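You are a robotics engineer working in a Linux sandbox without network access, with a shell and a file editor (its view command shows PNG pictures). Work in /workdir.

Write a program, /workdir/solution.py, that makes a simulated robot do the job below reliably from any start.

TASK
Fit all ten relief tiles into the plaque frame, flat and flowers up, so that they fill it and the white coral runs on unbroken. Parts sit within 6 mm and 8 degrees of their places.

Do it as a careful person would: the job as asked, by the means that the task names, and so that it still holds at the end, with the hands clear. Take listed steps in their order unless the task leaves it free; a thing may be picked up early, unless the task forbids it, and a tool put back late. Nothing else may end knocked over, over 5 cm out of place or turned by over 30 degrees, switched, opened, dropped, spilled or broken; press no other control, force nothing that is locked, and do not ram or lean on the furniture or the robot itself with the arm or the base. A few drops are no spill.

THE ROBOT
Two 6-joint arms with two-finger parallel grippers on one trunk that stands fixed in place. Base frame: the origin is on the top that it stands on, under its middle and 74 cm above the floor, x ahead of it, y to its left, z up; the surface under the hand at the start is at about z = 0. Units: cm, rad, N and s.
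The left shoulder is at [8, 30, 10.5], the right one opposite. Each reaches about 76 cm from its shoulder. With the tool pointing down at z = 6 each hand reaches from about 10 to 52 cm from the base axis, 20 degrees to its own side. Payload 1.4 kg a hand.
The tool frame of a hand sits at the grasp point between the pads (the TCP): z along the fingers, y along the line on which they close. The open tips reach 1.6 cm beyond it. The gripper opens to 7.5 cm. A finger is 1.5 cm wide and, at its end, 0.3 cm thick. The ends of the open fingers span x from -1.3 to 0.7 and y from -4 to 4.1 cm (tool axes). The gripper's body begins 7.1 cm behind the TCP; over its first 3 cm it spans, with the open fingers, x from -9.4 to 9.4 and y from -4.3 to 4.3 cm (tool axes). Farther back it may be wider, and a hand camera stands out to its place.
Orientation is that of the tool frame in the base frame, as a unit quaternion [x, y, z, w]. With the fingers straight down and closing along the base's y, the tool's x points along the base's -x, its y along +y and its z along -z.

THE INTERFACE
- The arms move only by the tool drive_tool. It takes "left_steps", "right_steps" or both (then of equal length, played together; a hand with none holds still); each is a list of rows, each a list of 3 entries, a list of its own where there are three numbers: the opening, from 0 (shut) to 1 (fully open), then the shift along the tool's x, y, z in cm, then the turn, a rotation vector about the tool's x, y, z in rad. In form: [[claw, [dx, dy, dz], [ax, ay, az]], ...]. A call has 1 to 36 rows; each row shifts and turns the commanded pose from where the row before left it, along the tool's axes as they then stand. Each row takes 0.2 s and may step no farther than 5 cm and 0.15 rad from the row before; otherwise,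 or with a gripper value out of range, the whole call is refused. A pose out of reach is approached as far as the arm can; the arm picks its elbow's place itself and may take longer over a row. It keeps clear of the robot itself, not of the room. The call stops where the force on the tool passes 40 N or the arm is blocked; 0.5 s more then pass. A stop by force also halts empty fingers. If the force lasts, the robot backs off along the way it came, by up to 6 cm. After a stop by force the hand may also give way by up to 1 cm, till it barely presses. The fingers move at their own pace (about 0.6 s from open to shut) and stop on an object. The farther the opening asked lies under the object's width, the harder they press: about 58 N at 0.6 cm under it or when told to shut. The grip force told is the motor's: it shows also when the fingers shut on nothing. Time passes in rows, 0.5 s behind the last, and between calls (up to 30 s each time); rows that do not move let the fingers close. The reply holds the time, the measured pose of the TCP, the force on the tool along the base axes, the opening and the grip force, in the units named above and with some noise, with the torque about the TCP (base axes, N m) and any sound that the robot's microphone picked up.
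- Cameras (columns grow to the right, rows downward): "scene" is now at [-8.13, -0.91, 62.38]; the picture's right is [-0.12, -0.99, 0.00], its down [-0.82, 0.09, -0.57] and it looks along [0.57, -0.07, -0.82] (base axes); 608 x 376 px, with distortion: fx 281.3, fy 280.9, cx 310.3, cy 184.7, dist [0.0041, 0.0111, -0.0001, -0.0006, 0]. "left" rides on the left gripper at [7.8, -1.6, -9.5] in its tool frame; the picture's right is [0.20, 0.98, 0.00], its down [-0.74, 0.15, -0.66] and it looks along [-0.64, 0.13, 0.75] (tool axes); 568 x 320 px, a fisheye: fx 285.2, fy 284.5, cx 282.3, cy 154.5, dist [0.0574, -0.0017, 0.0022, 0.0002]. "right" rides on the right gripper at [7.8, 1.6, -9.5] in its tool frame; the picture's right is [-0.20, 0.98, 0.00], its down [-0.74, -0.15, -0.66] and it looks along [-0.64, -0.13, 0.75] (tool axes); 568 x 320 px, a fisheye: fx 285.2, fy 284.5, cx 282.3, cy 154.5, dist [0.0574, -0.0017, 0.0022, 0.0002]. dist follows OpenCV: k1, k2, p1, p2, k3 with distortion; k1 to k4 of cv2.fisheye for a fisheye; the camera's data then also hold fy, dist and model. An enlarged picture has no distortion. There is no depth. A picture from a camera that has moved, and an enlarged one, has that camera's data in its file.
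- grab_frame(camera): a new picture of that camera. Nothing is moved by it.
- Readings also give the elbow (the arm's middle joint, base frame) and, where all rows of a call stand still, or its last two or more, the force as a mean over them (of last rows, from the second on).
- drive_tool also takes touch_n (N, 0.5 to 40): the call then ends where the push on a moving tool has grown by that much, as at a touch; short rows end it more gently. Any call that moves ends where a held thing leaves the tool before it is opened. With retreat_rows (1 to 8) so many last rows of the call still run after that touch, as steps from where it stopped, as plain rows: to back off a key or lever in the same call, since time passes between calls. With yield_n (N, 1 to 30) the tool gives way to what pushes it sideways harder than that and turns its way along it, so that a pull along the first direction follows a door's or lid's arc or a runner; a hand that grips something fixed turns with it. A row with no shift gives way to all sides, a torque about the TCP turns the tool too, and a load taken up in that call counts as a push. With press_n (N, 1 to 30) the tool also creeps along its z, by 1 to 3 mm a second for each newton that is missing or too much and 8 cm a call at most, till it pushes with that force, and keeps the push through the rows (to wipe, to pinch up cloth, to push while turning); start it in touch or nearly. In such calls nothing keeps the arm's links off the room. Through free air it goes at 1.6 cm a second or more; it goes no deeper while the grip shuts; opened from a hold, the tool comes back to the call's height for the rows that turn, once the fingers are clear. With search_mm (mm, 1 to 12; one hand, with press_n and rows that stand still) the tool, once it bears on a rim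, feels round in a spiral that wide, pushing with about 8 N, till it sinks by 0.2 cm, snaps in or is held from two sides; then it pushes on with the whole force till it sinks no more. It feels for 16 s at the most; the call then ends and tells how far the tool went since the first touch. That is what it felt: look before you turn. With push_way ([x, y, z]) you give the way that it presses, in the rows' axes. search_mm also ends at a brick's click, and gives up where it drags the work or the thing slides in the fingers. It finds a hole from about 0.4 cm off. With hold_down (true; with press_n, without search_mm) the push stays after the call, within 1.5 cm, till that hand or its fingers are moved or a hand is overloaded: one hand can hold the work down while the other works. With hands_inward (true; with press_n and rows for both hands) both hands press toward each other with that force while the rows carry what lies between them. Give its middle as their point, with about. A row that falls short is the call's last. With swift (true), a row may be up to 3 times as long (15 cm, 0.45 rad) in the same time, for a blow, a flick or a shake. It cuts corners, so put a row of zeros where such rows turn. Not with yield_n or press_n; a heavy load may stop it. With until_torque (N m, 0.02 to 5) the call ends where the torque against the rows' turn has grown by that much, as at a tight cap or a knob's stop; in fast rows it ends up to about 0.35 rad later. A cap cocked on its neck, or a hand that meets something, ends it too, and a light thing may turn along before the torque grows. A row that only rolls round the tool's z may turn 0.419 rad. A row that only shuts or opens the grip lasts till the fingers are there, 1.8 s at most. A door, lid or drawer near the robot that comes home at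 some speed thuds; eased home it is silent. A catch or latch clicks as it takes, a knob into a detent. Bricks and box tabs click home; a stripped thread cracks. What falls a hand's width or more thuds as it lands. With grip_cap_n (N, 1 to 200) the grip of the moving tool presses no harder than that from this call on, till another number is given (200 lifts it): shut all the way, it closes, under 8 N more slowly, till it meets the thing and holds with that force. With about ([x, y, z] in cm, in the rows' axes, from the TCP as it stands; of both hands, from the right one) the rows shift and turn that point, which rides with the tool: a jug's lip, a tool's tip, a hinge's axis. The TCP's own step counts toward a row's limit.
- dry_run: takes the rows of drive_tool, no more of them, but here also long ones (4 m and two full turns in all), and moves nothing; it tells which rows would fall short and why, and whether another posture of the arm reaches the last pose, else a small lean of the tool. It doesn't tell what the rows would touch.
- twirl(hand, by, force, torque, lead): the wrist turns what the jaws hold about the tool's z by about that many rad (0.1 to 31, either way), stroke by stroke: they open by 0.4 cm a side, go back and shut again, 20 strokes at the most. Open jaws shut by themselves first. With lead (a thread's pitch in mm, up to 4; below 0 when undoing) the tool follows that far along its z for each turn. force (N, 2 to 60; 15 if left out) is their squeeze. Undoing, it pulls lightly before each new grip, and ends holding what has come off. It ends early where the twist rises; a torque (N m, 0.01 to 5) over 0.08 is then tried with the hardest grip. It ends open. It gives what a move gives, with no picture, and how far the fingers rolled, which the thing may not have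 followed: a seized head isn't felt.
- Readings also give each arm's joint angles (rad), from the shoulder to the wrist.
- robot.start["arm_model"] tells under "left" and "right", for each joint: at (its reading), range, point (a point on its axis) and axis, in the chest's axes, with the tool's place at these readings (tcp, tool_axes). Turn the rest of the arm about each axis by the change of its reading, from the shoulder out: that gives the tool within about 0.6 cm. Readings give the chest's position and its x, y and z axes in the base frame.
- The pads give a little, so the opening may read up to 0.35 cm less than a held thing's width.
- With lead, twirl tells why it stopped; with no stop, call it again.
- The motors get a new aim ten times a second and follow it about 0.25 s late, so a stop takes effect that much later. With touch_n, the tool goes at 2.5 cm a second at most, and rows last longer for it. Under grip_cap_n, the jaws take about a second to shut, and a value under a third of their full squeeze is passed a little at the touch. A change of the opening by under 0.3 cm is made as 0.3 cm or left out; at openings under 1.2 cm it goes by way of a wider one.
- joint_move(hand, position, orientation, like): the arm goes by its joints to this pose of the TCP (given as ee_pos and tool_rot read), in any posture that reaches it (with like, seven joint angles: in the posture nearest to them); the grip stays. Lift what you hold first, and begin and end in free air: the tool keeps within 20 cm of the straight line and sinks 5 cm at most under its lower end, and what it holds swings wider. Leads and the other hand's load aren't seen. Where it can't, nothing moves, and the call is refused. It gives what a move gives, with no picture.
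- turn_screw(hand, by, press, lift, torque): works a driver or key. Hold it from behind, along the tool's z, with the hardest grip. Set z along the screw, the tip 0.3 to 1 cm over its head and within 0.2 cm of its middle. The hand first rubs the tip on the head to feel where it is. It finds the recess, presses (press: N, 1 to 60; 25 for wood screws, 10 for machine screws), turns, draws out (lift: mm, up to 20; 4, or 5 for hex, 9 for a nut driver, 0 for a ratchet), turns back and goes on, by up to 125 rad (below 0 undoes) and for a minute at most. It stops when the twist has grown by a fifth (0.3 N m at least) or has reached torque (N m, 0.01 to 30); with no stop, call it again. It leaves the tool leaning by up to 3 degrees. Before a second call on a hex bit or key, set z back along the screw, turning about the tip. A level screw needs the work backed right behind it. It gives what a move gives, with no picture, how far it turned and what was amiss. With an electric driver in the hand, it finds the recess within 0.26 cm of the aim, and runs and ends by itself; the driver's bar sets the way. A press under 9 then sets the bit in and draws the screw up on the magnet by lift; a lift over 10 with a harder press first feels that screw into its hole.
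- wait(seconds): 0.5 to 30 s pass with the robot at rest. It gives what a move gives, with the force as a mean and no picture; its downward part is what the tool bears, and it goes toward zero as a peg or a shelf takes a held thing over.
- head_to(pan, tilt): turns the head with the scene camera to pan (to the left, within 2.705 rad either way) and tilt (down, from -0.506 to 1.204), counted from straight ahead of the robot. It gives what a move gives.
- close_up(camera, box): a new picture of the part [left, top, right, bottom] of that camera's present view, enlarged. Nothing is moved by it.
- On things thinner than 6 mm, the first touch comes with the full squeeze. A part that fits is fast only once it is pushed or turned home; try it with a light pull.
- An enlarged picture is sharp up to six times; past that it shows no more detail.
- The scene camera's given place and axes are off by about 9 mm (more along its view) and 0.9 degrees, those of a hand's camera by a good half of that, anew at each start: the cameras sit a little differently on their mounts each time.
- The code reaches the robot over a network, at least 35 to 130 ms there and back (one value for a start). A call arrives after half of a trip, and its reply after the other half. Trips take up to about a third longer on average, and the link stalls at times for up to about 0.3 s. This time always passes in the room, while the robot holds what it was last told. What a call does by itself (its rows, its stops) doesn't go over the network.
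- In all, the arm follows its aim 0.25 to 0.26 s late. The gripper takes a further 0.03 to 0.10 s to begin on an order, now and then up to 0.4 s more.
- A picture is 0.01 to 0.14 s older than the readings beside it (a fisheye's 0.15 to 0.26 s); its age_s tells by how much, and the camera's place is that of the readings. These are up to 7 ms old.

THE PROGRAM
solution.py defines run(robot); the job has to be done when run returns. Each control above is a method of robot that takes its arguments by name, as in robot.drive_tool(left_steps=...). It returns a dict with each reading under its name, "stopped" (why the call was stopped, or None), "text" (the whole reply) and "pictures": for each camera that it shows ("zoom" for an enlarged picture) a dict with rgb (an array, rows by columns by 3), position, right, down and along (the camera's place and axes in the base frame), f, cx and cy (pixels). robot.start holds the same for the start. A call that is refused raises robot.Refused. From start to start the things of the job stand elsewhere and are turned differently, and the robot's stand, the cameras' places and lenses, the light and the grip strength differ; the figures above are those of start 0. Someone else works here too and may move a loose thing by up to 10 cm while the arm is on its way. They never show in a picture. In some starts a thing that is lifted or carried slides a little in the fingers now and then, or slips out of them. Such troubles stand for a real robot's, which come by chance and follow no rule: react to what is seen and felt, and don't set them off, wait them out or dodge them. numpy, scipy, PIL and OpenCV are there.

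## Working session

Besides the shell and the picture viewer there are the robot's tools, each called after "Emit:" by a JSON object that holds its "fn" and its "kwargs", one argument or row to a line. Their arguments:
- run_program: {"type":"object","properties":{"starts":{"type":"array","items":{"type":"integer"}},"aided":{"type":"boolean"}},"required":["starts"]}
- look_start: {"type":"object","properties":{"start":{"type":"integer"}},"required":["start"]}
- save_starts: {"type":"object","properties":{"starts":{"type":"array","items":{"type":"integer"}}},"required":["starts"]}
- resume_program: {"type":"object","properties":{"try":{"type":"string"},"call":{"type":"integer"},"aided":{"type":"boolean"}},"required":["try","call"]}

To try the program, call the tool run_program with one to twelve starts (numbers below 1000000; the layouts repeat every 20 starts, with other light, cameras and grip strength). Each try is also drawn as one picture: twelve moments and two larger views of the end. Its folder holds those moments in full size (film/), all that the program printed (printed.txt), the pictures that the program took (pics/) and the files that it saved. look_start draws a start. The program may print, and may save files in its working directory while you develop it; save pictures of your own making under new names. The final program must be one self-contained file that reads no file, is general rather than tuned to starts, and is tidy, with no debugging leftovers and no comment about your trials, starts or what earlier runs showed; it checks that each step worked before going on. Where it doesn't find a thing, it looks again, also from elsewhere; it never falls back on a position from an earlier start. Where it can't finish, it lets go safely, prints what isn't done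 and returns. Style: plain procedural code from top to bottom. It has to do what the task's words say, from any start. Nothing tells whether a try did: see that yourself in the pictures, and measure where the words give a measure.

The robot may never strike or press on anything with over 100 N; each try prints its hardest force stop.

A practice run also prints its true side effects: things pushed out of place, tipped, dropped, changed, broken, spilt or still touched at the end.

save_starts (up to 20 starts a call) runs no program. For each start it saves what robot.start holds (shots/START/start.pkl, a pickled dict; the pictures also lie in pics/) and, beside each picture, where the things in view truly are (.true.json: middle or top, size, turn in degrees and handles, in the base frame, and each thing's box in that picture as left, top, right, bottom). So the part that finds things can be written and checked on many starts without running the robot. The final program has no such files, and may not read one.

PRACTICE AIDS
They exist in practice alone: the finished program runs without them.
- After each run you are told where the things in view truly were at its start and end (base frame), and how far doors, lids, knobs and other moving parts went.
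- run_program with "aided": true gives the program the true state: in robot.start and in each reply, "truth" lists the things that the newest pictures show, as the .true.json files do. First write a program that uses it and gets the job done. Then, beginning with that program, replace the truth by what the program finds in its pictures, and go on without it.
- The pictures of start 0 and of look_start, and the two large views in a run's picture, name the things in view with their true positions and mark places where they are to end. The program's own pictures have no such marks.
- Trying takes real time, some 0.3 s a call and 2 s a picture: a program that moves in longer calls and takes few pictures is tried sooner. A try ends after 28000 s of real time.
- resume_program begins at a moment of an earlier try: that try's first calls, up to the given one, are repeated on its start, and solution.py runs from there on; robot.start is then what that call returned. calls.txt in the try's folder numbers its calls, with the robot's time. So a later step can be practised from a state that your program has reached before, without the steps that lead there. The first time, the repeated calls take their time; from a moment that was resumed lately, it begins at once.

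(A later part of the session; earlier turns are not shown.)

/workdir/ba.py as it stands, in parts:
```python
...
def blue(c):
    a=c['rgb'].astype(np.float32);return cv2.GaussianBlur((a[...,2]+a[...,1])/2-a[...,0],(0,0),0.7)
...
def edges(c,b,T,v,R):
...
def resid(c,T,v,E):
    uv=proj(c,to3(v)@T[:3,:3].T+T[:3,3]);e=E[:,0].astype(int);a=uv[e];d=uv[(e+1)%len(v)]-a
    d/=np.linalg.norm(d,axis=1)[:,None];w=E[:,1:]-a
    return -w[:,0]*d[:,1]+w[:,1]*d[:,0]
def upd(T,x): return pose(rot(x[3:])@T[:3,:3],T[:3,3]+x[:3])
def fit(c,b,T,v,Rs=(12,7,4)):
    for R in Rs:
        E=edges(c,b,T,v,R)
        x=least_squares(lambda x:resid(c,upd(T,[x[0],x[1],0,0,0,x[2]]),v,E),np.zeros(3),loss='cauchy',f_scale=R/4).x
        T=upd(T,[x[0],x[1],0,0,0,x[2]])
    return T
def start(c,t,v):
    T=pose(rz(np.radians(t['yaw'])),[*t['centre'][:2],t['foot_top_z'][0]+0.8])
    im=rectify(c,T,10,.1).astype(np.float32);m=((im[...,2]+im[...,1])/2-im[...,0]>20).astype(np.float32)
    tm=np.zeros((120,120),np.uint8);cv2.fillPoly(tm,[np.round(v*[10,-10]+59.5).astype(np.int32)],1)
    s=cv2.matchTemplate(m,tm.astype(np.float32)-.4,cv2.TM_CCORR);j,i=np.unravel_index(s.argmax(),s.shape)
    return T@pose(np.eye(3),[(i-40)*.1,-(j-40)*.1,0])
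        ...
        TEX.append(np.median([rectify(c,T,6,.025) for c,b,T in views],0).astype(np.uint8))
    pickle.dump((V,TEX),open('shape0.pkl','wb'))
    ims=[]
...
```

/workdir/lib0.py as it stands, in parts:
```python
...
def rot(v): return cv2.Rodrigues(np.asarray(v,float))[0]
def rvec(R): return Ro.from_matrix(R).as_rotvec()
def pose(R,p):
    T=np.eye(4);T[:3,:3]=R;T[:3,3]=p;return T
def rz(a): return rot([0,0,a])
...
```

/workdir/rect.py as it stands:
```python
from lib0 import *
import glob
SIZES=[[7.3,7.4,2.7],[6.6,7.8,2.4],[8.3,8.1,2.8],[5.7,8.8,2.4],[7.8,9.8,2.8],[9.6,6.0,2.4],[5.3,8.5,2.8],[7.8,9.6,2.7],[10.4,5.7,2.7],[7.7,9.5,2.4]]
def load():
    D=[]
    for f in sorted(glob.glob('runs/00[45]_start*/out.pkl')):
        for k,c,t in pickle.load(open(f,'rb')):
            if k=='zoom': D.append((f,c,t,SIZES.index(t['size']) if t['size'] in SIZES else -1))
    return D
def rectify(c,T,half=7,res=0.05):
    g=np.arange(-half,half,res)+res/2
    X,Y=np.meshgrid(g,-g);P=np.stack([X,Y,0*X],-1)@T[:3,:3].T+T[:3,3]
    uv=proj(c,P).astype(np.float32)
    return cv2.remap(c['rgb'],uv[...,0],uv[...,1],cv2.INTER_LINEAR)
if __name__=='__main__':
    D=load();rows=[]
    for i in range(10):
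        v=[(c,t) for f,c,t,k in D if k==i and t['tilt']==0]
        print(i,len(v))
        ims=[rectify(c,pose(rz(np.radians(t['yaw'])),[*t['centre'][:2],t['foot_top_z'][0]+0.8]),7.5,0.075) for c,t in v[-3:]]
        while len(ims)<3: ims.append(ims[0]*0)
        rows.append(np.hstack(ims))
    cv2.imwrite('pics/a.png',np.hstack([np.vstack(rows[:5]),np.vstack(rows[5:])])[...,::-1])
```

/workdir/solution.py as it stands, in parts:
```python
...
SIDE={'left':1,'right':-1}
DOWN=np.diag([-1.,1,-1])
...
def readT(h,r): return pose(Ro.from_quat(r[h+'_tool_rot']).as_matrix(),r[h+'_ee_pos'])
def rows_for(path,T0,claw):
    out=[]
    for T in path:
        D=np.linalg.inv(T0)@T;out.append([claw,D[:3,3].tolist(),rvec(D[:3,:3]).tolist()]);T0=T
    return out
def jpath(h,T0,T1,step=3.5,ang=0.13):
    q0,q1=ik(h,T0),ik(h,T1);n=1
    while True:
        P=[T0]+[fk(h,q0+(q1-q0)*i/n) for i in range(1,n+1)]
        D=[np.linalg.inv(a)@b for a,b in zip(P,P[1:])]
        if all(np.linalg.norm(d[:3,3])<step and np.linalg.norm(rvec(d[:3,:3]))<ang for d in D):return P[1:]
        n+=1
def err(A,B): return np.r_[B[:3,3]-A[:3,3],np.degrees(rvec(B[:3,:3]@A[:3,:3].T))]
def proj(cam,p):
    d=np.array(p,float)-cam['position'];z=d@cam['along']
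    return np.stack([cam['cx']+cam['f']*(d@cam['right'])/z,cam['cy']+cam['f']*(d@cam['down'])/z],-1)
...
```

View /workdir/pics/a.png

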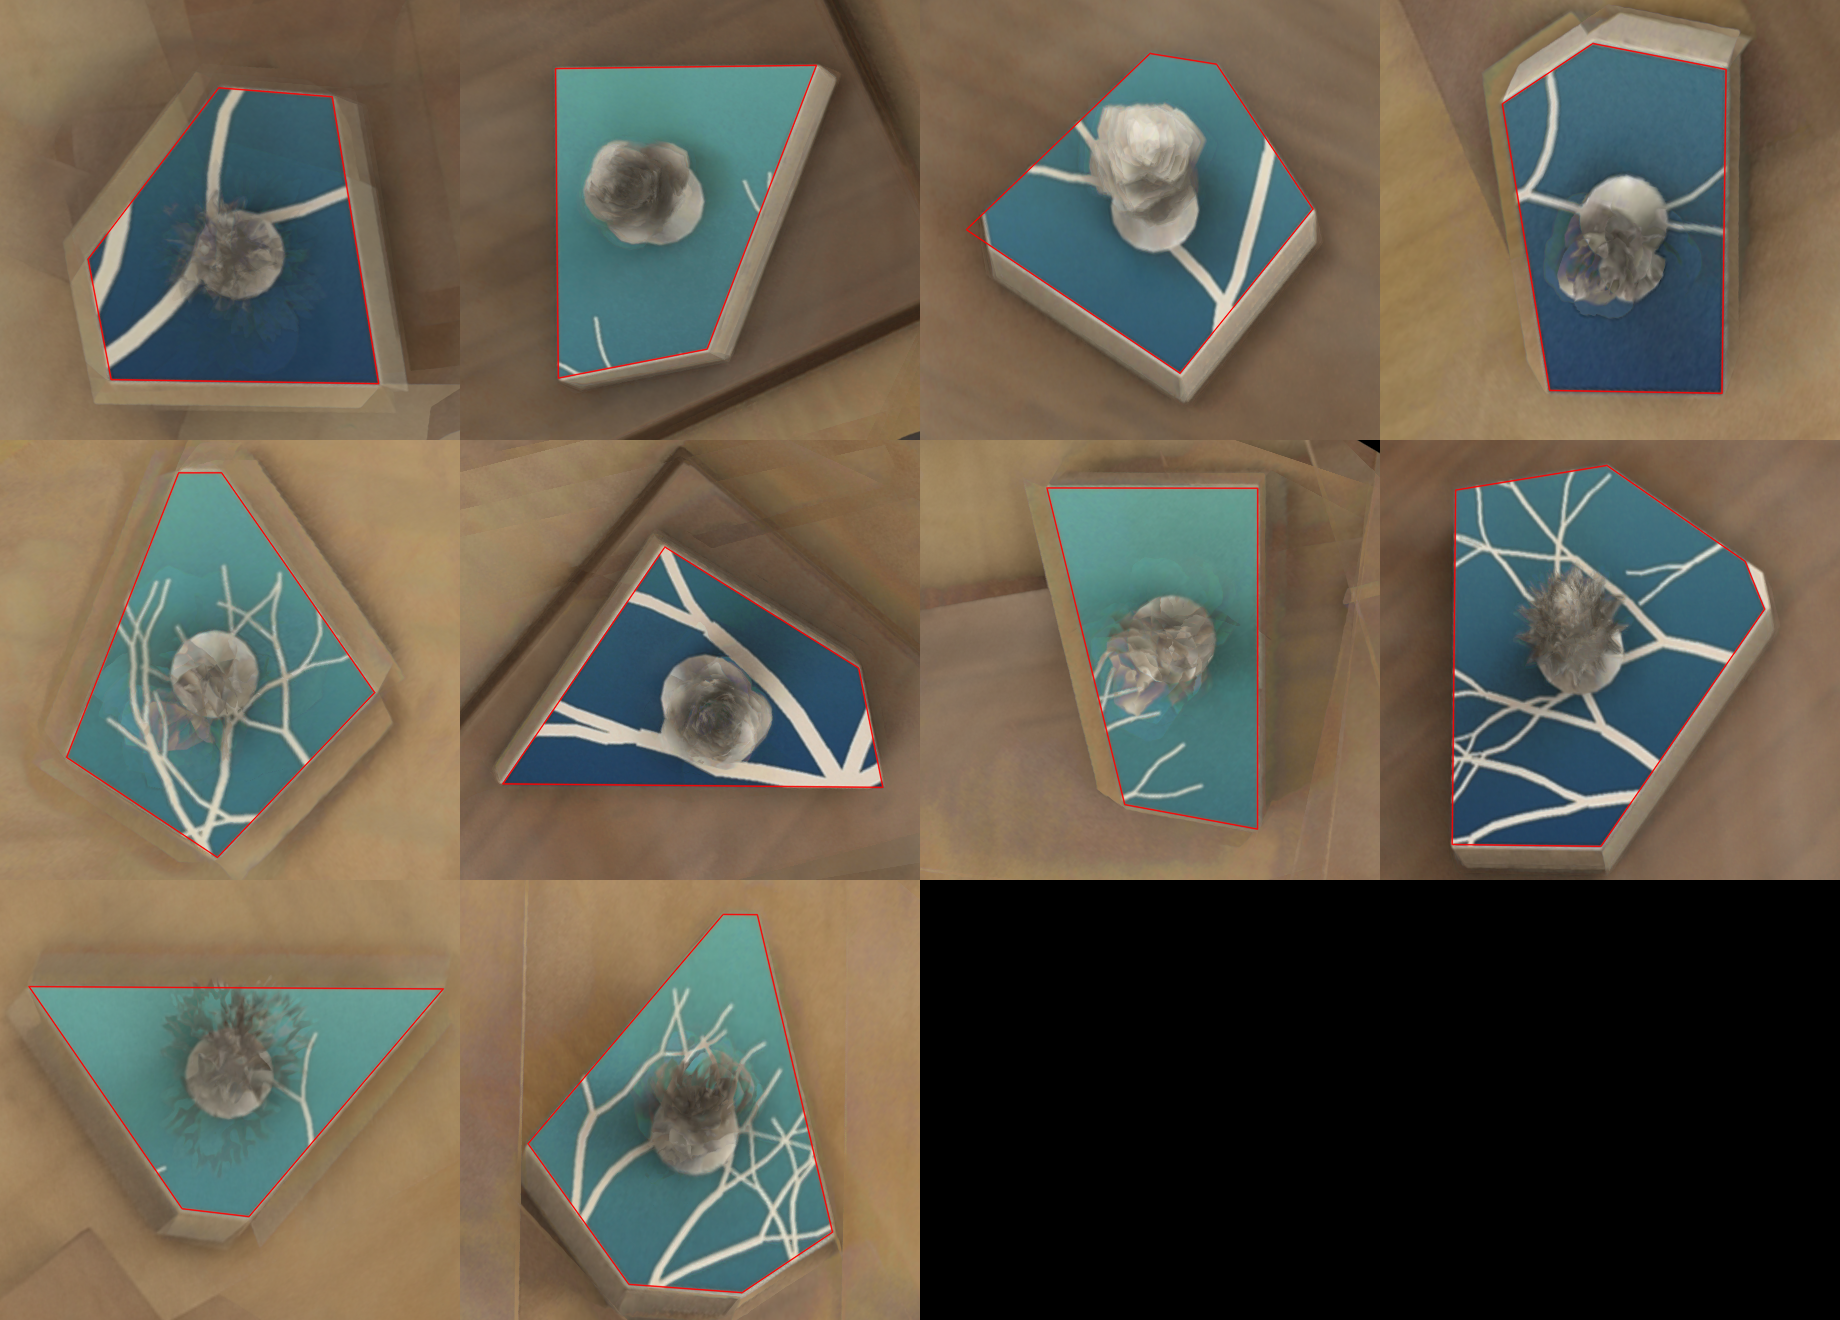

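```bash
cd /workdir; cat > ba2.py <<'EOF'
from ba import *
V,TEX=pickle.load(open('shape0.pkl','rb'))
V[2]=np.array([[0.75,-3.83],[4.07,0.28],[1.66,3.9],[0,4.16],[-4.17,0.15],[-4.0,-0.63]])
# neighbours per edge: B,R,T,L are the frame
NB=[['B',3,9,2,5],[7,4,'T','L'],[0,9,8,4,7,5],['B','R',6,9,0],[2,8,'T',1,7],['B',0,2,7],[3,'R','T',9],['B',5,2,4,1,'L'],[2,9,'T',4],[0,3,6,'T',8,2]]
W,H=12.5,8.5
def corner(l,m): return np.linalg.solve([l[:2],m[:2]],[l[2],m[2]])
pairs=sorted({(min(i,j),max(i,j)) for i in range(10) for j in NB[i] if not isinstance(j,str)})
def polys(x,g,gb):
    out=[]
    for i in range(10):
        L=[]
        for j in NB[i]:
            if isinstance(j,str): L.append({'B':(0,-1,H-gb),'T':(0,1,H-gb),'L':(-1,0,W-gb),'R':(1,0,W-gb)}[j])
            else:
                k=pairs.index((min(i,j),max(i,j)));a,d=x[2*k:2*k+2];s=1 if i<j else -1
                L.append((s*np.cos(a),s*np.sin(a),s*d-g/2))
        out.append(np.array([corner(L[e-1],L[e]) for e in range(len(L))]))
    return out
C=np.array([[4.2,-4.4],[-9.1,4.5],[-.5,-1.7],[9.5,-4.1],[-4.6,3.7],[-3.7,-5.3],[9.7,4.1],[-8.5,-3.7],[.3,5.6],[5.2,3.7]])
x0=[]
for i,j in pairs:
    e=NB[i].index(j);p,q=V[i][e]+C[i],V[i][(e+1)%len(V[i])]+C[i];d=(q-p)/np.linalg.norm(q-p);n=np.array([d[1],-d[0]])
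    x0+=[np.arctan2(n[1],n[0]),n@p]
x0=np.array(x0)
def cmp(P):
    r=[]
    for v,p in zip(V,P):
        a=v-v.mean(0);b=p-p.mean(0);th=np.arctan2(np.sum(a[:,0]*b[:,1]-a[:,1]*b[:,0]),np.sum(a*b))
        r.append((a@rz(th)[:2,:2].T-b).ravel())
    return np.concatenate(r)
s=least_squares(lambda x:cmp(polys(x,x[-2],x[-1])),np.r_[x0,.15,.1],loss='soft_l1',f_scale=.03);x=s.x
print('g',x[-2:],'rms',np.std(s.fun))
D=load();P=polys(x,x[-2],x[-1]);views=[]
for f,c,t,k in D:
    if k>=0:
        b=blue(c);ctr=(P[k].max(0)+P[k].min(0))/2
        if t['tilt']==0:
            T=fit(c,b,start(c,t,P[k]-ctr),P[k]-ctr);views.append([k,c,b,T,ctr,T[2,3]])
for R in (5,3,3):
    P=polys(x,x[-2],x[-1]);Es=[edges(c,b,T,P[k]-ctr,R) for k,c,b,T,ctr,z in views];n=len(x)
    def one(P,j,y):
        k,c,b,T,ctr,z=views[j];U=upd(T,y);r=resid(c,U,P[k]-ctr,Es[j])
        return np.r_[r/np.sqrt(1+(r/.5)**2),(U[2,3]-z)*.5,U[:2,2]/.03]
    for it in range(5):
        P=polys(x,x[-2],x[-1]);Pd=[]
        for m in range(n):
            y=x.copy();y[m]+=1e-5;Pd.append(polys(y,y[-2],y[-1]))
        A=np.zeros((n,n));g=np.zeros(n);st=[]
        for j in range(len(views)):
            k,c,b,T,ctr,z=views[j]
            def f(P,y):
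                U=upd(T,y);return np.r_[resid(c,U,P[k]-ctr,Es[j]),(U[2,3]-z)*.5,U[:2,2]/.03]
            r=f(P,np.zeros(6));w=1/(1+(r/.4)**2);w[-3:]=1;w=np.sqrt(w)
            Jx=np.array([(f(p,np.zeros(6))-r)/1e-5 for p in Pd]).T*w[:,None];Jy=np.array([(f(P,d)-r)/1e-5 for d in np.eye(6)*1e-5]).T*w[:,None];r=r*w
            Ki=np.linalg.inv(Jy.T@Jy);B=Jx.T@Jy;A+=Jx.T@Jx-B@Ki@B.T;g+=Jx.T@r-B@Ki@Jy.T@r;st.append((Ki,B,Jy.T@r))
        dx=-np.linalg.solve(A+1e-3*np.eye(n),g);x=x+dx
        for v,(Ki,B,gy) in zip(views,st): v[3]=upd(v[3],-Ki@(gy+B.T@dx))
    print('g',x[-2:],np.sqrt(np.diag(np.linalg.inv(A)))[-2:]*.2)
P=polys(x,x[-2],x[-1]);FL=[]
for i in range(10):
    r=np.concatenate([resid(v[1],v[3],P[i]-v[4],E) for v,E in zip(views,Es) if v[0]==i])
    M=cv2.moments(P[i].astype(np.float32));cen=np.array([M['m10'],M['m01']])/M['m00'];FL.append(cen)
    print(i,np.ptp(P[i],axis=0),SIZES[i],np.median(abs(r)).round(2),P[i].round(2).tolist(),cen)
print('dz',np.mean([v[3][2,3]-v[5] for v in views]))
pickle.dump((P,FL),open('shape1.pkl','wb'))
im=np.zeros((1120,1120,3),np.uint8)
for i in range(10):
    t=np.median([rectify(c,T@pose(np.eye(3),[*-ctr,0]),14,.025) for k,c,b,T,ctr,z in views if k==i],0).astype(np.uint8)
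    m=np.zeros((1120,1120),np.uint8);cv2.fillPoly(m,[np.round(P[i]*[40,-40]+559.5).astype(np.int32)],1);im[m>0]=t[m>0]
    p=(FL[i]*[40,-40]+559.5).astype(int);cv2.circle(im,tuple(p.tolist()),44,(255,0,0),1);cv2.putText(im,str(i),tuple(p.tolist()),0,1,(255,255,0),2)
cv2.imwrite('pics/a.png',im[200:920,:,::-1])
fr=[(c,t) for f,c,t,k in D if k<0]
EOF
time python3 ba2.py
```

```text
g [0.157 0.129] rms 0.018327351178721786
g [0.193 0.048] [0.006 0.008]
g [0.193 0.046] [0.006 0.008]
g [0.199 0.04 ] [0.006 0.008]
0 [7.341 7.356] [7.3, 7.4, 2.7] 0.09 [[1.2, -8.46], [7.9, -8.46], [6.62, -1.28], [3.77, -1.1], [0.56, -5.45]] [ 4.367 -5.266]
1 [6.534 7.754] [6.6, 7.8, 2.4] 0.06 [[-12.46, 0.71], [-8.73, 1.38], [-5.93, 8.46], [-12.46, 8.46]] [-9.877  5.106]
2 [8.384 8.066] [8.3, 8.1, 2.8] 0.06 [[0.43, -5.3], [3.6, -1.0], [1.0, 2.57], [-0.7, 2.77], [-4.78, -1.5], [-4.44, -2.32]] [-0.409 -1.143]
3 [5.65  8.789] [5.7, 8.8, 2.4] 0.06 [[8.11, -8.46], [12.46, -8.46], [12.46, -0.29], [9.09, 0.33], [6.81, -1.22]] [ 9.946 -4.111]
4 [7.709 9.652] [7.8, 9.8, 2.8] 0.07 [[-4.77, -1.19], [-0.82, 2.93], [-4.63, 8.46], [-5.71, 8.46], [-8.53, 1.35]] [-4.827  3.415]
5 [9.462 5.928] [9.6, 6.0, 2.4] 0.07 [[-8.47, -8.46], [1.0, -8.46], [0.37, -5.5], [-4.48, -2.53]] [-3.447 -6.304]
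6 [5.283 8.547] [5.3, 8.5, 2.8] 0.07 [[9.13, 0.52], [12.46, -0.09], [12.46, 8.46], [7.18, 8.46]] [10.301  4.662]
7 [7.831 9.654] [7.8, 9.6, 2.7] 0.08 [[-12.46, -8.46], [-8.71, -8.46], [-4.63, -2.39], [-5.12, -1.19], [-8.65, 1.19], [-12.46, 0.5]] [-9.31  -3.512]
8 [10.242  5.7  ] [10.4, 5.7, 2.7] 0.07 [[-0.6, 2.95], [1.06, 2.76], [5.85, 8.46], [-4.39, 8.46]] [0.569 6.33 ]
9 [7.733 9.547] [7.7, 9.5, 2.4] 0.07 [[3.78, -0.91], [6.66, -1.09], [8.94, 0.47], [6.97, 8.46], [6.11, 8.46], [1.2, 2.62]] [5.433 3.002]
dz -0.03705784811212156
real	0m8.187s
user	0m7.920s
sys	0m0.648s
```

View /workdir/pics/a.png

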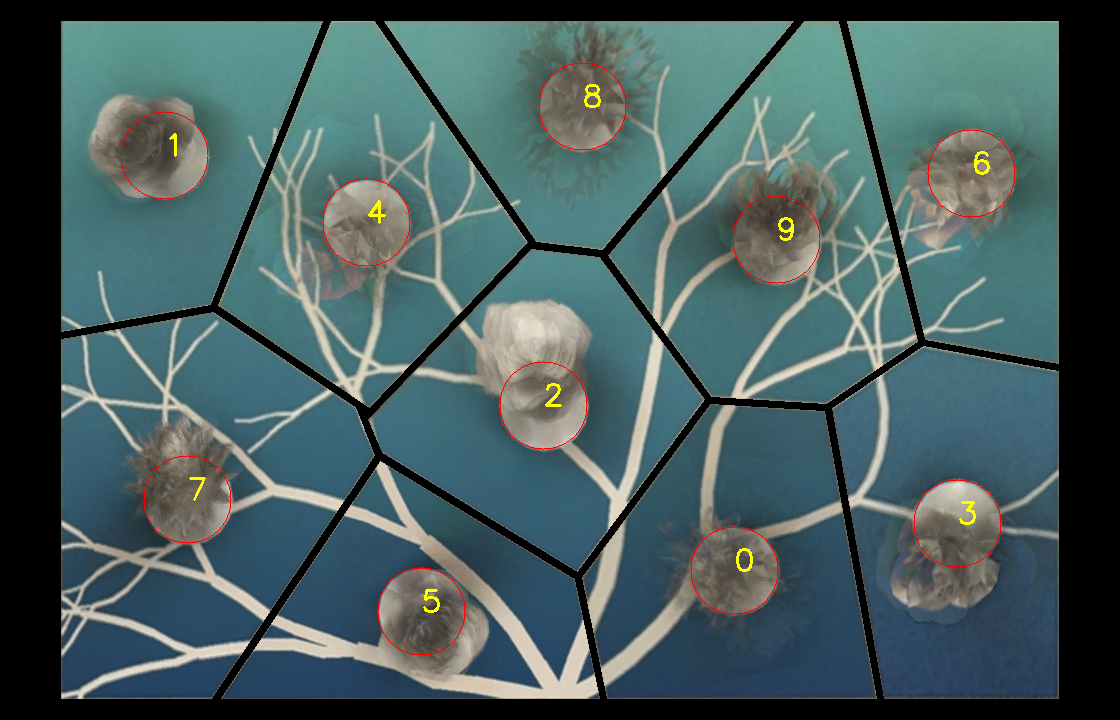

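```bash
cd /workdir; cat > fr.py <<'EOF'
from rect import *
from scipy.optimize import least_squares
D=[(f,c,t) for f,c,t,k in load() if k<0]
def ora(c):
    a=c['rgb'].astype(np.float32);return a
f,c,t=D[4]
im=c['rgb'];big=cv2.resize(im,None,fx=2,fy=2,interpolation=cv2.INTER_CUBIC)
cv2.imwrite('pics/a.png',big[...,::-1])
T=pose(rz(-np.pi/2),[*t['centre'][:2],2.3])
r=rectify(c,T,18,.03)[200:1000]
cv2.imwrite('pics/b.png',r[...,::-1])
EOF
python3 fr.py
```

```text
(no output)
```

View /workdir/pics/b.png

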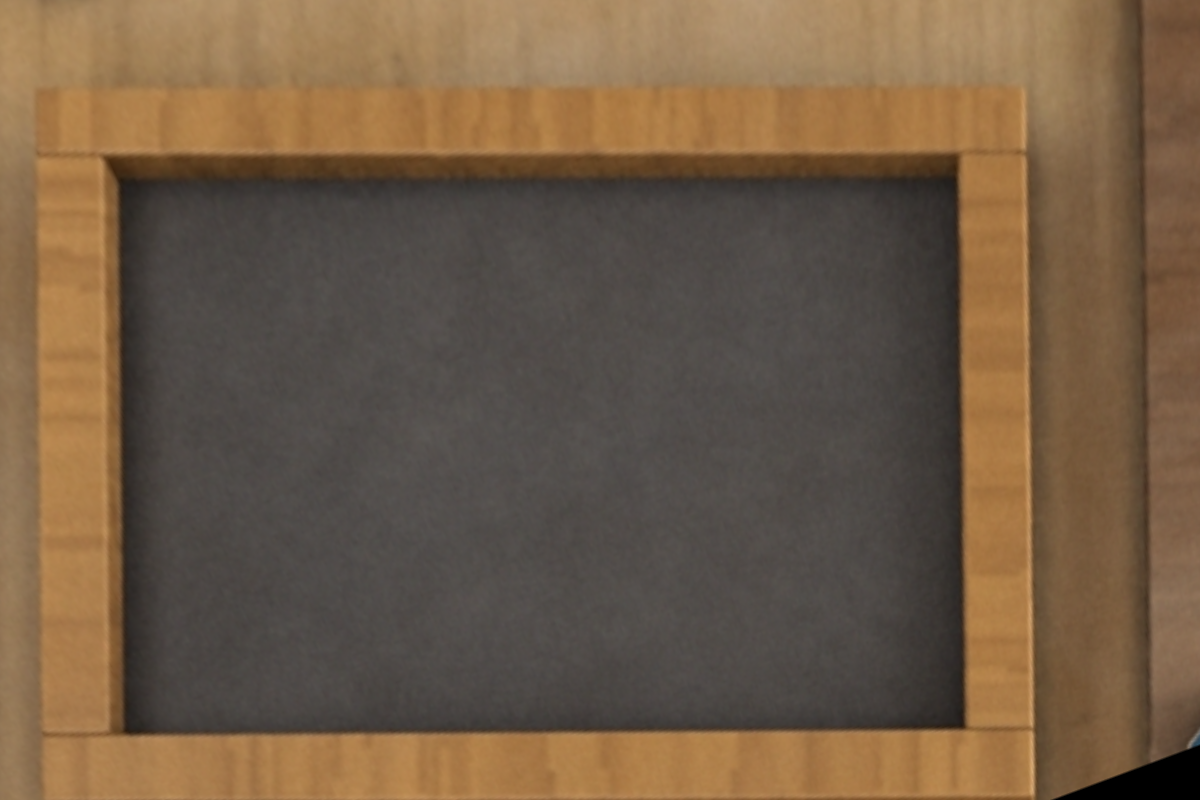

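```bash
cd /workdir; sed -i 's/polys(x,x\[-2\],x\[-1\])/polys(x,x[-2],x[-2]\/2)/g; s/polys(y,y\[-2\],y\[-1\])/polys(y,y[-2],y[-2]\/2)/; s/^    print(.g.,x\[-2:\],np.sqrt.*/    print("g",x[-2])/' ba2.py; python3 ba2.py | cut -c1-60; python3 - <<'EOF'
import pickle
P,FL=pickle.load(open('shape1.pkl','rb'))
open('outl.py','w').write('OUTLINES = [np.array(v) for v in (\n'+''.join('    ['+', '.join('(%.3f, %.3f)'%tuple(p) for p in v)+'],\n' for v in P)+')]\n')
EOF
cat > vis0.py <<'EOF'
def centroid(v):
    m=cv2.moments(v.astype(np.float32));return np.array([m['m10'],m['m01']])/m['m00']
HOMES=[centroid(v) for v in OUTLINES]
SHAPES=[np.c_[v-c,np.zeros(len(v))] for v,c in zip(OUTLINES,HOMES)]
inv=np.linalg.inv
def apply(T,p): return np.asarray(p)@T[:3,:3].T+T[:3,3]
def shift(x,y,z): return pose(np.eye(3),[x,y,z])
def make_view(pic):
    u,_,vt=np.linalg.svd(np.c_[pic['right'],pic['down'],pic['along']])
    a=cv2.GaussianBlur(pic['rgb'].astype(np.float32),(0,0),0.6)
    return dict(T=pose(u@vt,pic['position']),f=pic['f'],c=np.array([pic['cx'],pic['cy']]),rgb=a,blue=(a[...,1]+a[...,2])/2-a[...,0])
def project(view,p):
    q=apply(inv(view['T']),p);return view['c']+view['f']*q[...,:2]/np.maximum(q[...,2:],0.5)
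def sample(img,uv,border=0):
    uv=uv.astype(np.float32);return cv2.remap(img,uv[...,0],uv[...,1],cv2.INTER_LINEAR,borderValue=border)
def along(v,step=0.15):
    X,D=[],[]
    for p,q in zip(v,np.roll(v,-1,0)):
        L=np.linalg.norm(q-p);t=np.linspace(.15/L,1-.15/L,max(int(L/step),3))[:,None];X.append(p+(q-p)*t);D.append((q-p)/L+0*t)
    return np.vstack(X),np.vstack(D)
RIMS=[along(v) for v in SHAPES]
def find_edges(view,img,T,X,D,reach,least):
    P=apply(T,X);uv=project(view,P);d=project(view,apply(T,X+.01*D))-uv;d/=np.linalg.norm(d,axis=1)[:,None]+1e-9
    n=np.c_[d[:,1],-d[:,0]]*-1
    s=np.arange(-reach-1.5,reach+1.6,.5);pr=sample(img,uv[:,None]+s[None,:,None]*n[:,None],np.nan)
    g=np.nan_to_num(pr[:,:-4]-pr[:,4:])*(pr[:,:-4]>12)
    mid=g[:,1:-1];peak=(mid>=g[:,:-2])&(mid>g[:,2:])&(mid>least)
    k=(np.minimum(mid,2.5*least)*peak*(1-.5*abs(s[3:-3])/reach)).argmax(1);i=np.arange(len(X))
    a,m,z=g[i,k],g[i,k+1],g[i,k+2];off=s[k+3]+.25*np.clip((a-z)/(a-2*m+z-1e-6),-1,1)
    return uv+off[:,None]*n,n,peak[i,k]
def jac(view,P,n,centre):
    C=view['T'];q=apply(inv(C),P);k=view['f']/q[:,2:]
    g=(np.c_[n,-(n*q[:,:2]).sum(1)/q[:,2]]*k)@C[:3,:3].T
    return np.c_[g,np.cross(P-centre,g)]
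def nudge(T,x): return pose(rot(x[3:])@T[:3,:3],T[:3,3]+x[:3])
def fit_tile(view,k,T,prior,sig,reaches=(.9,.6,.4,.25,.15,.1)):
    X,D=RIMS[k];px=view['f']/apply(inv(view['T']),T[:3,3])[2];W=np.diag(1/np.array(sig)**2)
    for cm in reaches:
        reach=max(cm*px,2.);u,n,ok=find_edges(view,view['blue'],T,X,D,reach,14)
        for it in range(4):
            P=apply(T,X);r=((project(view,P)-u)*n).sum(1);s=max(reach/(3+it),.4);w=ok/(1+(r/s)**2)**2/(s*s*4)
            J=jac(view,P,n,T[:3,3]);e=np.r_[T[:3,3]-prior[:3,3],rvec(T[:3,:3]@prior[:3,:3].T)]
            T=nudge(T,-np.linalg.solve(J.T@(J*w[:,None])+W,J.T@(w*r)+W@e))
    r=((project(view,apply(T,X))-u)*n).sum(1)
    return T,np.mean(ok*np.exp(-(r/.7)**2)),(u,ok,r)
def candidates(view,T,ids,yaws,span=9,top=4):
    g=np.arange(-span-6,span+6.01,.2);P=np.stack([*np.meshgrid(g,g),np.zeros((len(g),)*2)],-1)
    b=sample(view['blue'],project(view,apply(T,P)),np.nan);m=cv2.morphologyEx((b>16).astype(np.uint8),cv2.MORPH_CLOSE,np.ones((3,3)))
    m=np.where(np.isnan(b),0,2.*m-1).astype(np.float32);out=[]
    for k in ids:
        for a in yaws:
            t=np.zeros((61,61),np.uint8);cv2.fillPoly(t,[np.round(((SHAPES[k]@rz(a).T)[:,:2]*5+30)*16).astype(np.int32)],1,shift=4)
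            t=(2.*t-cv2.dilate(t,np.ones((7,7)))).astype(np.float32);cv2.circle(t,(30,30),7,0,-1)
            _,s,_,at=cv2.minMaxLoc(cv2.matchTemplate(m,t,cv2.TM_CCORR))
            out.append((s/abs(t).sum(),k,a,T@pose(rz(a),[at[0]*.2-span,at[1]*.2-span,0])))
    out.sort(key=lambda o:-o[0]);keep=[]
    for o in out:
        if len(keep)<top and not any(o[1]==p[1] and np.cos(o[2]-p[2])>.95 for p in keep): keep.append(o)
    return keep
def overlay(view,items,name):
    im=np.ascontiguousarray(view['rgb'].astype(np.uint8))
    for v in items: cv2.polylines(im,[np.round(project(view,v)*16).astype(np.int32)],True,(255,0,0),1,cv2.LINE_AA,4)
    if name: cv2.imwrite(name,im[...,::-1])
    return im
EOF
cat lib0.py outl.py vis0.py > v0.py
cat > t1.py <<'EOF'
from v0 import *
from rect import load
bad=0;t0=time.time()
for f,c,t,k in load():
    if k<0: continue
    v=make_view(c);T=shift(*t['centre'][:2],1.3)
    res=[]
    for s,j,a,U in candidates(v,T,range(10),np.radians(np.arange(0,360,8)),span=4,top=8):
        U,q,_=fit_tile(v,j,U,U,[3,3,1,.15,.15,1]);res.append((q,j,U,s))
    res.sort(key=lambda r:-r[0]);q,j,U,s=res[0]
    other=max([r[0] for r in res if r[1]!=j]+[0])
    yaw=np.degrees(np.arctan2(U[1,0],U[0,0]));dy=(yaw-t['yaw']+180)%360-180
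    if j!=k or abs(dy)>6 or q<.6 or other>.6*q or t['tilt']: print(f[5:16],k,j,'q %.2f other %.2f s %.2f dyaw %.1f tilt %.1f/%d dz %.2f'%(q,other,s,dy,np.degrees(np.arccos(U[2,2])),t['tilt'],U[2,3]-t['centre'][2]+t['size'][2]/2-.8))
print(time.time()-t0)
EOF
python3 t1.py
```

```text
g [0.191 6.677] rms 0.018999131740316304
g 0.17276985694053212
g 0.1727388197675253
g 0.1719208926174374
0 [7.331 7.325] [7.3, 7.4, 2.7] 0.09 [[1.17, -8.41], [7.87, 
1 [6.527 7.733] [6.6, 7.8, 2.4] 0.06 [[-12.41, 0.68], [-8.69
2 [8.379 8.042] [8.3, 8.1, 2.8] 0.06 [[0.42, -5.28], [3.6, -
3 [5.663 8.735] [5.7, 8.8, 2.4] 0.09 [[8.04, -8.41], [12.41,
4 [7.708 9.623] [7.8, 9.8, 2.8] 0.07 [[-4.75, -1.21], [-0.81
5 [9.46 5.92] [9.6, 6.0, 2.4] 0.08 [[-8.46, -8.41], [1.0, -8
6 [5.282 8.534] [5.3, 8.5, 2.8] 0.07 [[9.08, 0.49], [12.41, 
7 [7.806 9.606] [7.8, 9.6, 2.7] 0.08 [[-12.41, -8.41], [-8.6
8 [10.274  5.688] [10.4, 5.7, 2.7] 0.06 [[-0.61, 2.92], [1.0
9 [7.739 9.512] [7.7, 9.5, 2.4] 0.06 [[3.75, -0.92], [6.63, 
dz 0.04775597510313258
004_start0/ 0 0 q 0.85 other 0.55 s 0.82 dyaw -0.4 tilt 1.1/0 dz -1.19
004_start0/ 3 3 q 0.94 other 0.48 s 0.69 dyaw 0.3 tilt 7.9/8 dz -1.41
004_start0/ 4 4 q 0.90 other 0.60 s 0.70 dyaw 0.0 tilt 0.9/0 dz -0.41
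004_start0/ 5 5 q 0.39 other 0.37 s 0.29 dyaw 0.6 tilt 3.6/0 dz 0.34
004_start0/ 8 8 q 0.86 other 0.62 s 0.50 dyaw 0.0 tilt 11.2/11 dz -0.91
005_start1/ 3 3 q 0.89 other 0.62 s 0.66 dyaw 0.2 tilt 11.4/12 dz -0.13
005_start1/ 4 4 q 0.92 other 0.35 s 0.58 dyaw -0.2 tilt 7.9/8 dz -0.23
005_start1/ 6 6 q 0.92 other 0.47 s 0.62 dyaw -0.2 tilt 9.9/9 dz -0.32
005_start1/ 8 8 q 0.91 other 0.54 s 0.63 dyaw 0.6 tilt 8.0/9 dz 0.45
005_start1/ 9 9 q 0.89 other 0.56 s 0.63 dyaw -0.1 tilt 6.7/7 dz -0.45
005_start14 0 0 q 0.81 other 0.51 s 0.77 dyaw 0.2 tilt 11.1/12 dz -0.15
005_start14 3 3 q 0.90 other 0.48 s 0.61 dyaw 0.5 tilt 12.0/12 dz -0.12
005_start14 4 4 q 0.92 other 0.63 s 0.74 dyaw 0.8 tilt 0.1/0 dz 0.12
005_start14 5 5 q 0.78 other 0.53 s 0.76 dyaw -0.1 tilt 0.5/0 dz -0.00
005_start14 6 6 q 0.89 other 0.50 s 0.79 dyaw 0.2 tilt 9.0/9 dz -0.47
005_start14 8 8 q 0.91 other 0.59 s 0.51 dyaw 0.3 tilt 12.4/13 dz -0.12
005_start14 9 9 q 0.89 other 0.62 s 0.78 dyaw 0.1 tilt 0.5/0 dz -0.44
005_start18 0 0 q 0.84 other 0.54 s 0.76 dyaw -1.0 tilt 0.5/0 dz -0.02
005_start18 3 3 q 0.93 other 0.59 s 0.77 dyaw 0.3 tilt 1.3/0 dz -0.56
005_start18 4 4 q 0.88 other 0.56 s 0.76 dyaw -0.1 tilt 1.1/0 dz 1.22
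005_start18 8 8 q 0.83 other 0.45 s 0.35 dyaw 0.1 tilt 14.8/16 dz 0.36
005_start18 9 9 q 0.84 other 0.49 s 0.62 dyaw -0.3 tilt 6.5/7 dz 0.25
005_start2/ 0 0 q 0.76 other 0.51 s 0.77 dyaw 0.9 tilt 0.9/0 dz 1.13
005_start2/ 3 6 q 0.22 other 0.19 s 0.07 dyaw 2.1 tilt 2.9/21 dz -0.04
005_start2/ 4 4 q 0.87 other 0.54 s 0.72 dyaw 1.3 tilt 0.7/0 dz 0.97
005_start2/ 8 8 q 0.94 other 0.63 s 0.78 dyaw 0.3 tilt 0.3/0 dz 1.85
005_start2/ 9 9 q 0.85 other 0.62 s 0.83 dyaw 0.5 tilt 1.1/0 dz 0.90
005_start3/ 4 4 q 0.79 other 0.47 s 0.54 dyaw 0.3 tilt 10.5/11 dz 1.53
005_start3/ 5 5 q 0.74 other 0.49 s 0.70 dyaw -0.6 tilt 1.5/0 dz 1.28
005_start3/ 8 8 q 0.87 other 0.64 s 0.50 dyaw -0.7 tilt 13.1/14 dz 2.05
005_start3/ 9 9 q 0.87 other 0.45 s 0.62 dyaw -0.7 tilt 7.8/7 dz 1.32
005_start4/ 0 5 q 0.40 other 0.40 s 0.47 dyaw -138.9 tilt 7.0/0 dz -0.69
005_start4/ 3 3 q 0.95 other 0.47 s 0.62 dyaw 0.6 tilt 8.2/9 dz -0.52
005_start4/ 4 4 q 0.89 other 0.61 s 0.75 dyaw 0.4 tilt 0.5/0 dz 0.07
005_start4/ 8 8 q 0.97 other 0.66 s 0.81 dyaw -0.2 tilt 0.3/0 dz 0.36
005_start4/ 9 9 q 0.88 other 0.58 s 0.73 dyaw -0.2 tilt 12.5/13 dz -0.26
005_start5/ 0 0 q 0.83 other 0.54 s 0.75 dyaw -0.5 tilt 1.9/0 dz 0.67
005_start5/ 3 3 q 0.91 other 0.43 s 0.62 dyaw -0.3 tilt 7.6/9 dz 1.27
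005_start5/ 4 4 q 0.88 other 0.58 s 0.71 dyaw 0.1 tilt 1.1/0 dz 2.24
005_start5/ 5 5 q 0.72 other 0.43 s 0.66 dyaw -0.1 tilt 1.3/0 dz 0.80
005_start5/ 8 8 q 0.91 other 0.59 s 0.79 dyaw -0.9 tilt 1.9/0 dz 0.79
005_start5/ 9 9 q 0.85 other 0.54 s 0.77 dyaw -0.1 tilt 1.5/0 dz 0.59
005_start9/ 0 0 q 0.85 other 0.55 s 0.76 dyaw -0.4 tilt 0.2/0 dz -0.72
005_start9/ 4 4 q 0.87 other 0.58 s 0.73 dyaw -0.7 tilt 0.2/0 dz -0.25
005_start9/ 8 8 q 0.92 other 0.60 s 0.77 dyaw -0.3 tilt 0.4/0 dz -0.35
005_start9/ 9 9 q 0.88 other 0.59 s 0.80 dyaw -0.6 tilt 0.5/0 dz -1.07
26.490124225616455
```

```bash
cd /workdir; cat v0.py > solution.py; cat >> solution.py <<'EOF'
def run(robot):
    s=robot.start;log=open('log.txt','w')
    def say(*a): print(*a,file=log,flush=True)
    cmd={h:readT(h,s) for h in SIDE};last={};out=[]
    def go(h,T,claw=1,step=3.5,**k):
        P=jpath(h,cmd[h],T,step)
        for i in range(0,len(P),36):
            r=robot.drive_tool(**{h+'_steps':rows_for(P[i:i+36],cmd[h],claw)},**k);cmd[h]=P[i:i+36][-1]
        last[h]=readT(h,r)
        say(h,r['stopped'],r['t'],'err',err(cmd[h],last[h]),r[h+'_ft_force'],r[h+'_finger_gap'],r[h+'_grip_force'])
        return r
    def shot(c,box,tag):
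        if c!='scene': r=robot.wait(seconds=.5)
        p=robot.close_up(camera=c,box=box)['pictures']['zoom'];out.append((tag,p,dict(last)));return make_view(p)
    def side(p,tag,w=100):
        u,v=proj(s['pictures']['scene'],p);shot('scene',[int(u-w/2),int(v-w*.31),int(u+w/2),int(v+w*.31)],tag)
    tiles=[t for t in s['truth'] if t['name']=='relief tile']
    for h,k in (('left',2),('left',1),('right',7)):
        t=tiles[k];G=pose(rz(np.radians(t['yaw'])),[*t['centre'][:2],t['foot_top_z'][0]+.8])
        R=rz(0.9*SIDE[h])@DOWN
        go(h,pose(R,[*G[:2,3],12]),.6)
        Tt=pose(R,G[:3,3]+[0,0,7]);go(h,Tt,.6)
        for dz in (7,4,2.6,1.9):
            v=shot(h,[60,20,508,300],f'{k} above {dz}')
            c=candidates(v,G,[k],np.radians([-8,0,8]),span=4,top=1)[0]
            G,q,_=fit_tile(v,k,c[3],c[3],[3,3,3,.15,.15,1]);say('tile',q,G[:3,3],np.degrees(rvec(G[:3,:3])),'in tool',(inv(last[h])@G)[:3,3])
            want=G@pose(rz(-np.arctan2(G[1,0],G[0,0]))@R,[0,0,dz])@shift(.3,0,0)
            go(h,want@inv(last[h])@cmd[h] if dz<7 else want,.6,step=1)
        v=shot(h,[60,20,508,300],f'{k} at');G,q,_=fit_tile(v,k,G,G,[3,3,3,.15,.15,1]);say('at',q,err(pose(DOWN,[0,0,0]),inv(last[h])@G)[:3],np.degrees(rvec((inv(last[h])@G)[:3,:3]@DOWN)))
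        side(G[:3,3],'side open')
        go(h,cmd[h],0,grip_cap_n=25)
        v=shot(h,[60,20,508,300],f'{k} shut');G,q,_=fit_tile(v,k,G,G,[3,3,3,.15,.15,1]);say('shut',q,err(pose(DOWN,[0,0,0]),inv(last[h])@G)[:3],np.degrees(rvec((inv(last[h])@G)[:3,:3]@DOWN)))
        H=inv(last[h])@G;down=cmd[h]
        side(G[:3,3],'side shut')
        for d in ([0,0,4],[5,5,6],[0,0,1]):
            go(h,shift(*d)@down,0,step=1.5)
            v=shot(h,[0,0,568,320],f'{k} up');G=last[h]@H;G,q,_=fit_tile(v,k,G,G,[3,3,3,.15,.15,1]);H=inv(last[h])@G;say('up',q,H[:3,3],np.degrees(rvec(H[:3,:3]@DOWN)))
        go(h,down,0,step=.5);go(h,down,.6);go(h,shift(0,0,8)@down,.6)
    pickle.dump(out,open('out.pkl','wb'))
EOF
```

```text
(no output)
```

Emit:
{"fn": "run_program", "kwargs": {
  "starts": [3],
  "aided": true
}}

```text
start 3: the program ran to its end; ended at 88 s after 99 calls; force stops 0; side effects: none; picture: runs/006_start3/film.png
truly, at the start (base frame, cm): plaque frame middle [35.0, 6.0, 1.2], turned -90.0 degrees; relief tile middle [23.3, 43.9, 2.4], turned -6.0 degrees; relief tile middle [23.8, 29.1, 2.2], turned -114.0 degrees; relief tile middle [37.0, 35.0, 2.4], turned -65.0 degrees; relief tile middle [36.1, 53.2, 1.2], turned 101.0 degrees; relief tile middle [54.0, 28.6, 2.1], turned -178.0 degrees; relief tile middle [20.6, -17.9, 2.2], turned 44.0 degrees; relief tile middle [18.8, -36.0, 2.4], turned -96.0 degrees; relief tile middle [32.8, -27.3, 2.4], turned -128.0 degrees; relief tile middle [51.4, -20.5, 2.0], turned 112.0 degrees; relief tile middle [49.2, -39.3, 1.8], turned -15.0 degrees; second tile board middle [34.3, -25.2, 0.5], turned -86.0 degrees; tile board middle [36.0, 36.0, 0.5], turned -90.0 degrees
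truly, at the end (base frame, cm): plaque frame middle [35.0, 6.0, 1.2], turned -90.0 degrees; relief tile middle [23.3, 43.9, 2.4], turned -6.0 degrees; relief tile middle [24.2, 28.7, 2.2], turned -114.0 degrees; relief tile middle [37.2, 34.7, 2.4], turned -65.0 degrees; relief tile middle [36.1, 53.2, 1.2], turned 101.0 degrees; relief tile middle [54.0, 28.6, 2.1], turned -178.0 degrees; relief tile middle [20.6, -17.9, 2.2], turned 44.0 degrees; relief tile middle [18.8, -36.0, 2.4], turned -96.0 degrees; relief tile middle [33.0, -27.2, 2.4], turned -128.0 degrees; relief tile middle [51.4, -20.5, 2.0], turned 112.0 degrees; relief tile middle [49.2, -39.3, 1.8], turned -15.0 degrees; second tile board middle [34.3, -25.2, 0.5], turned -86.0 degrees; tile board middle [36.0, 36.0, 0.5], turned -90.0 degrees
```

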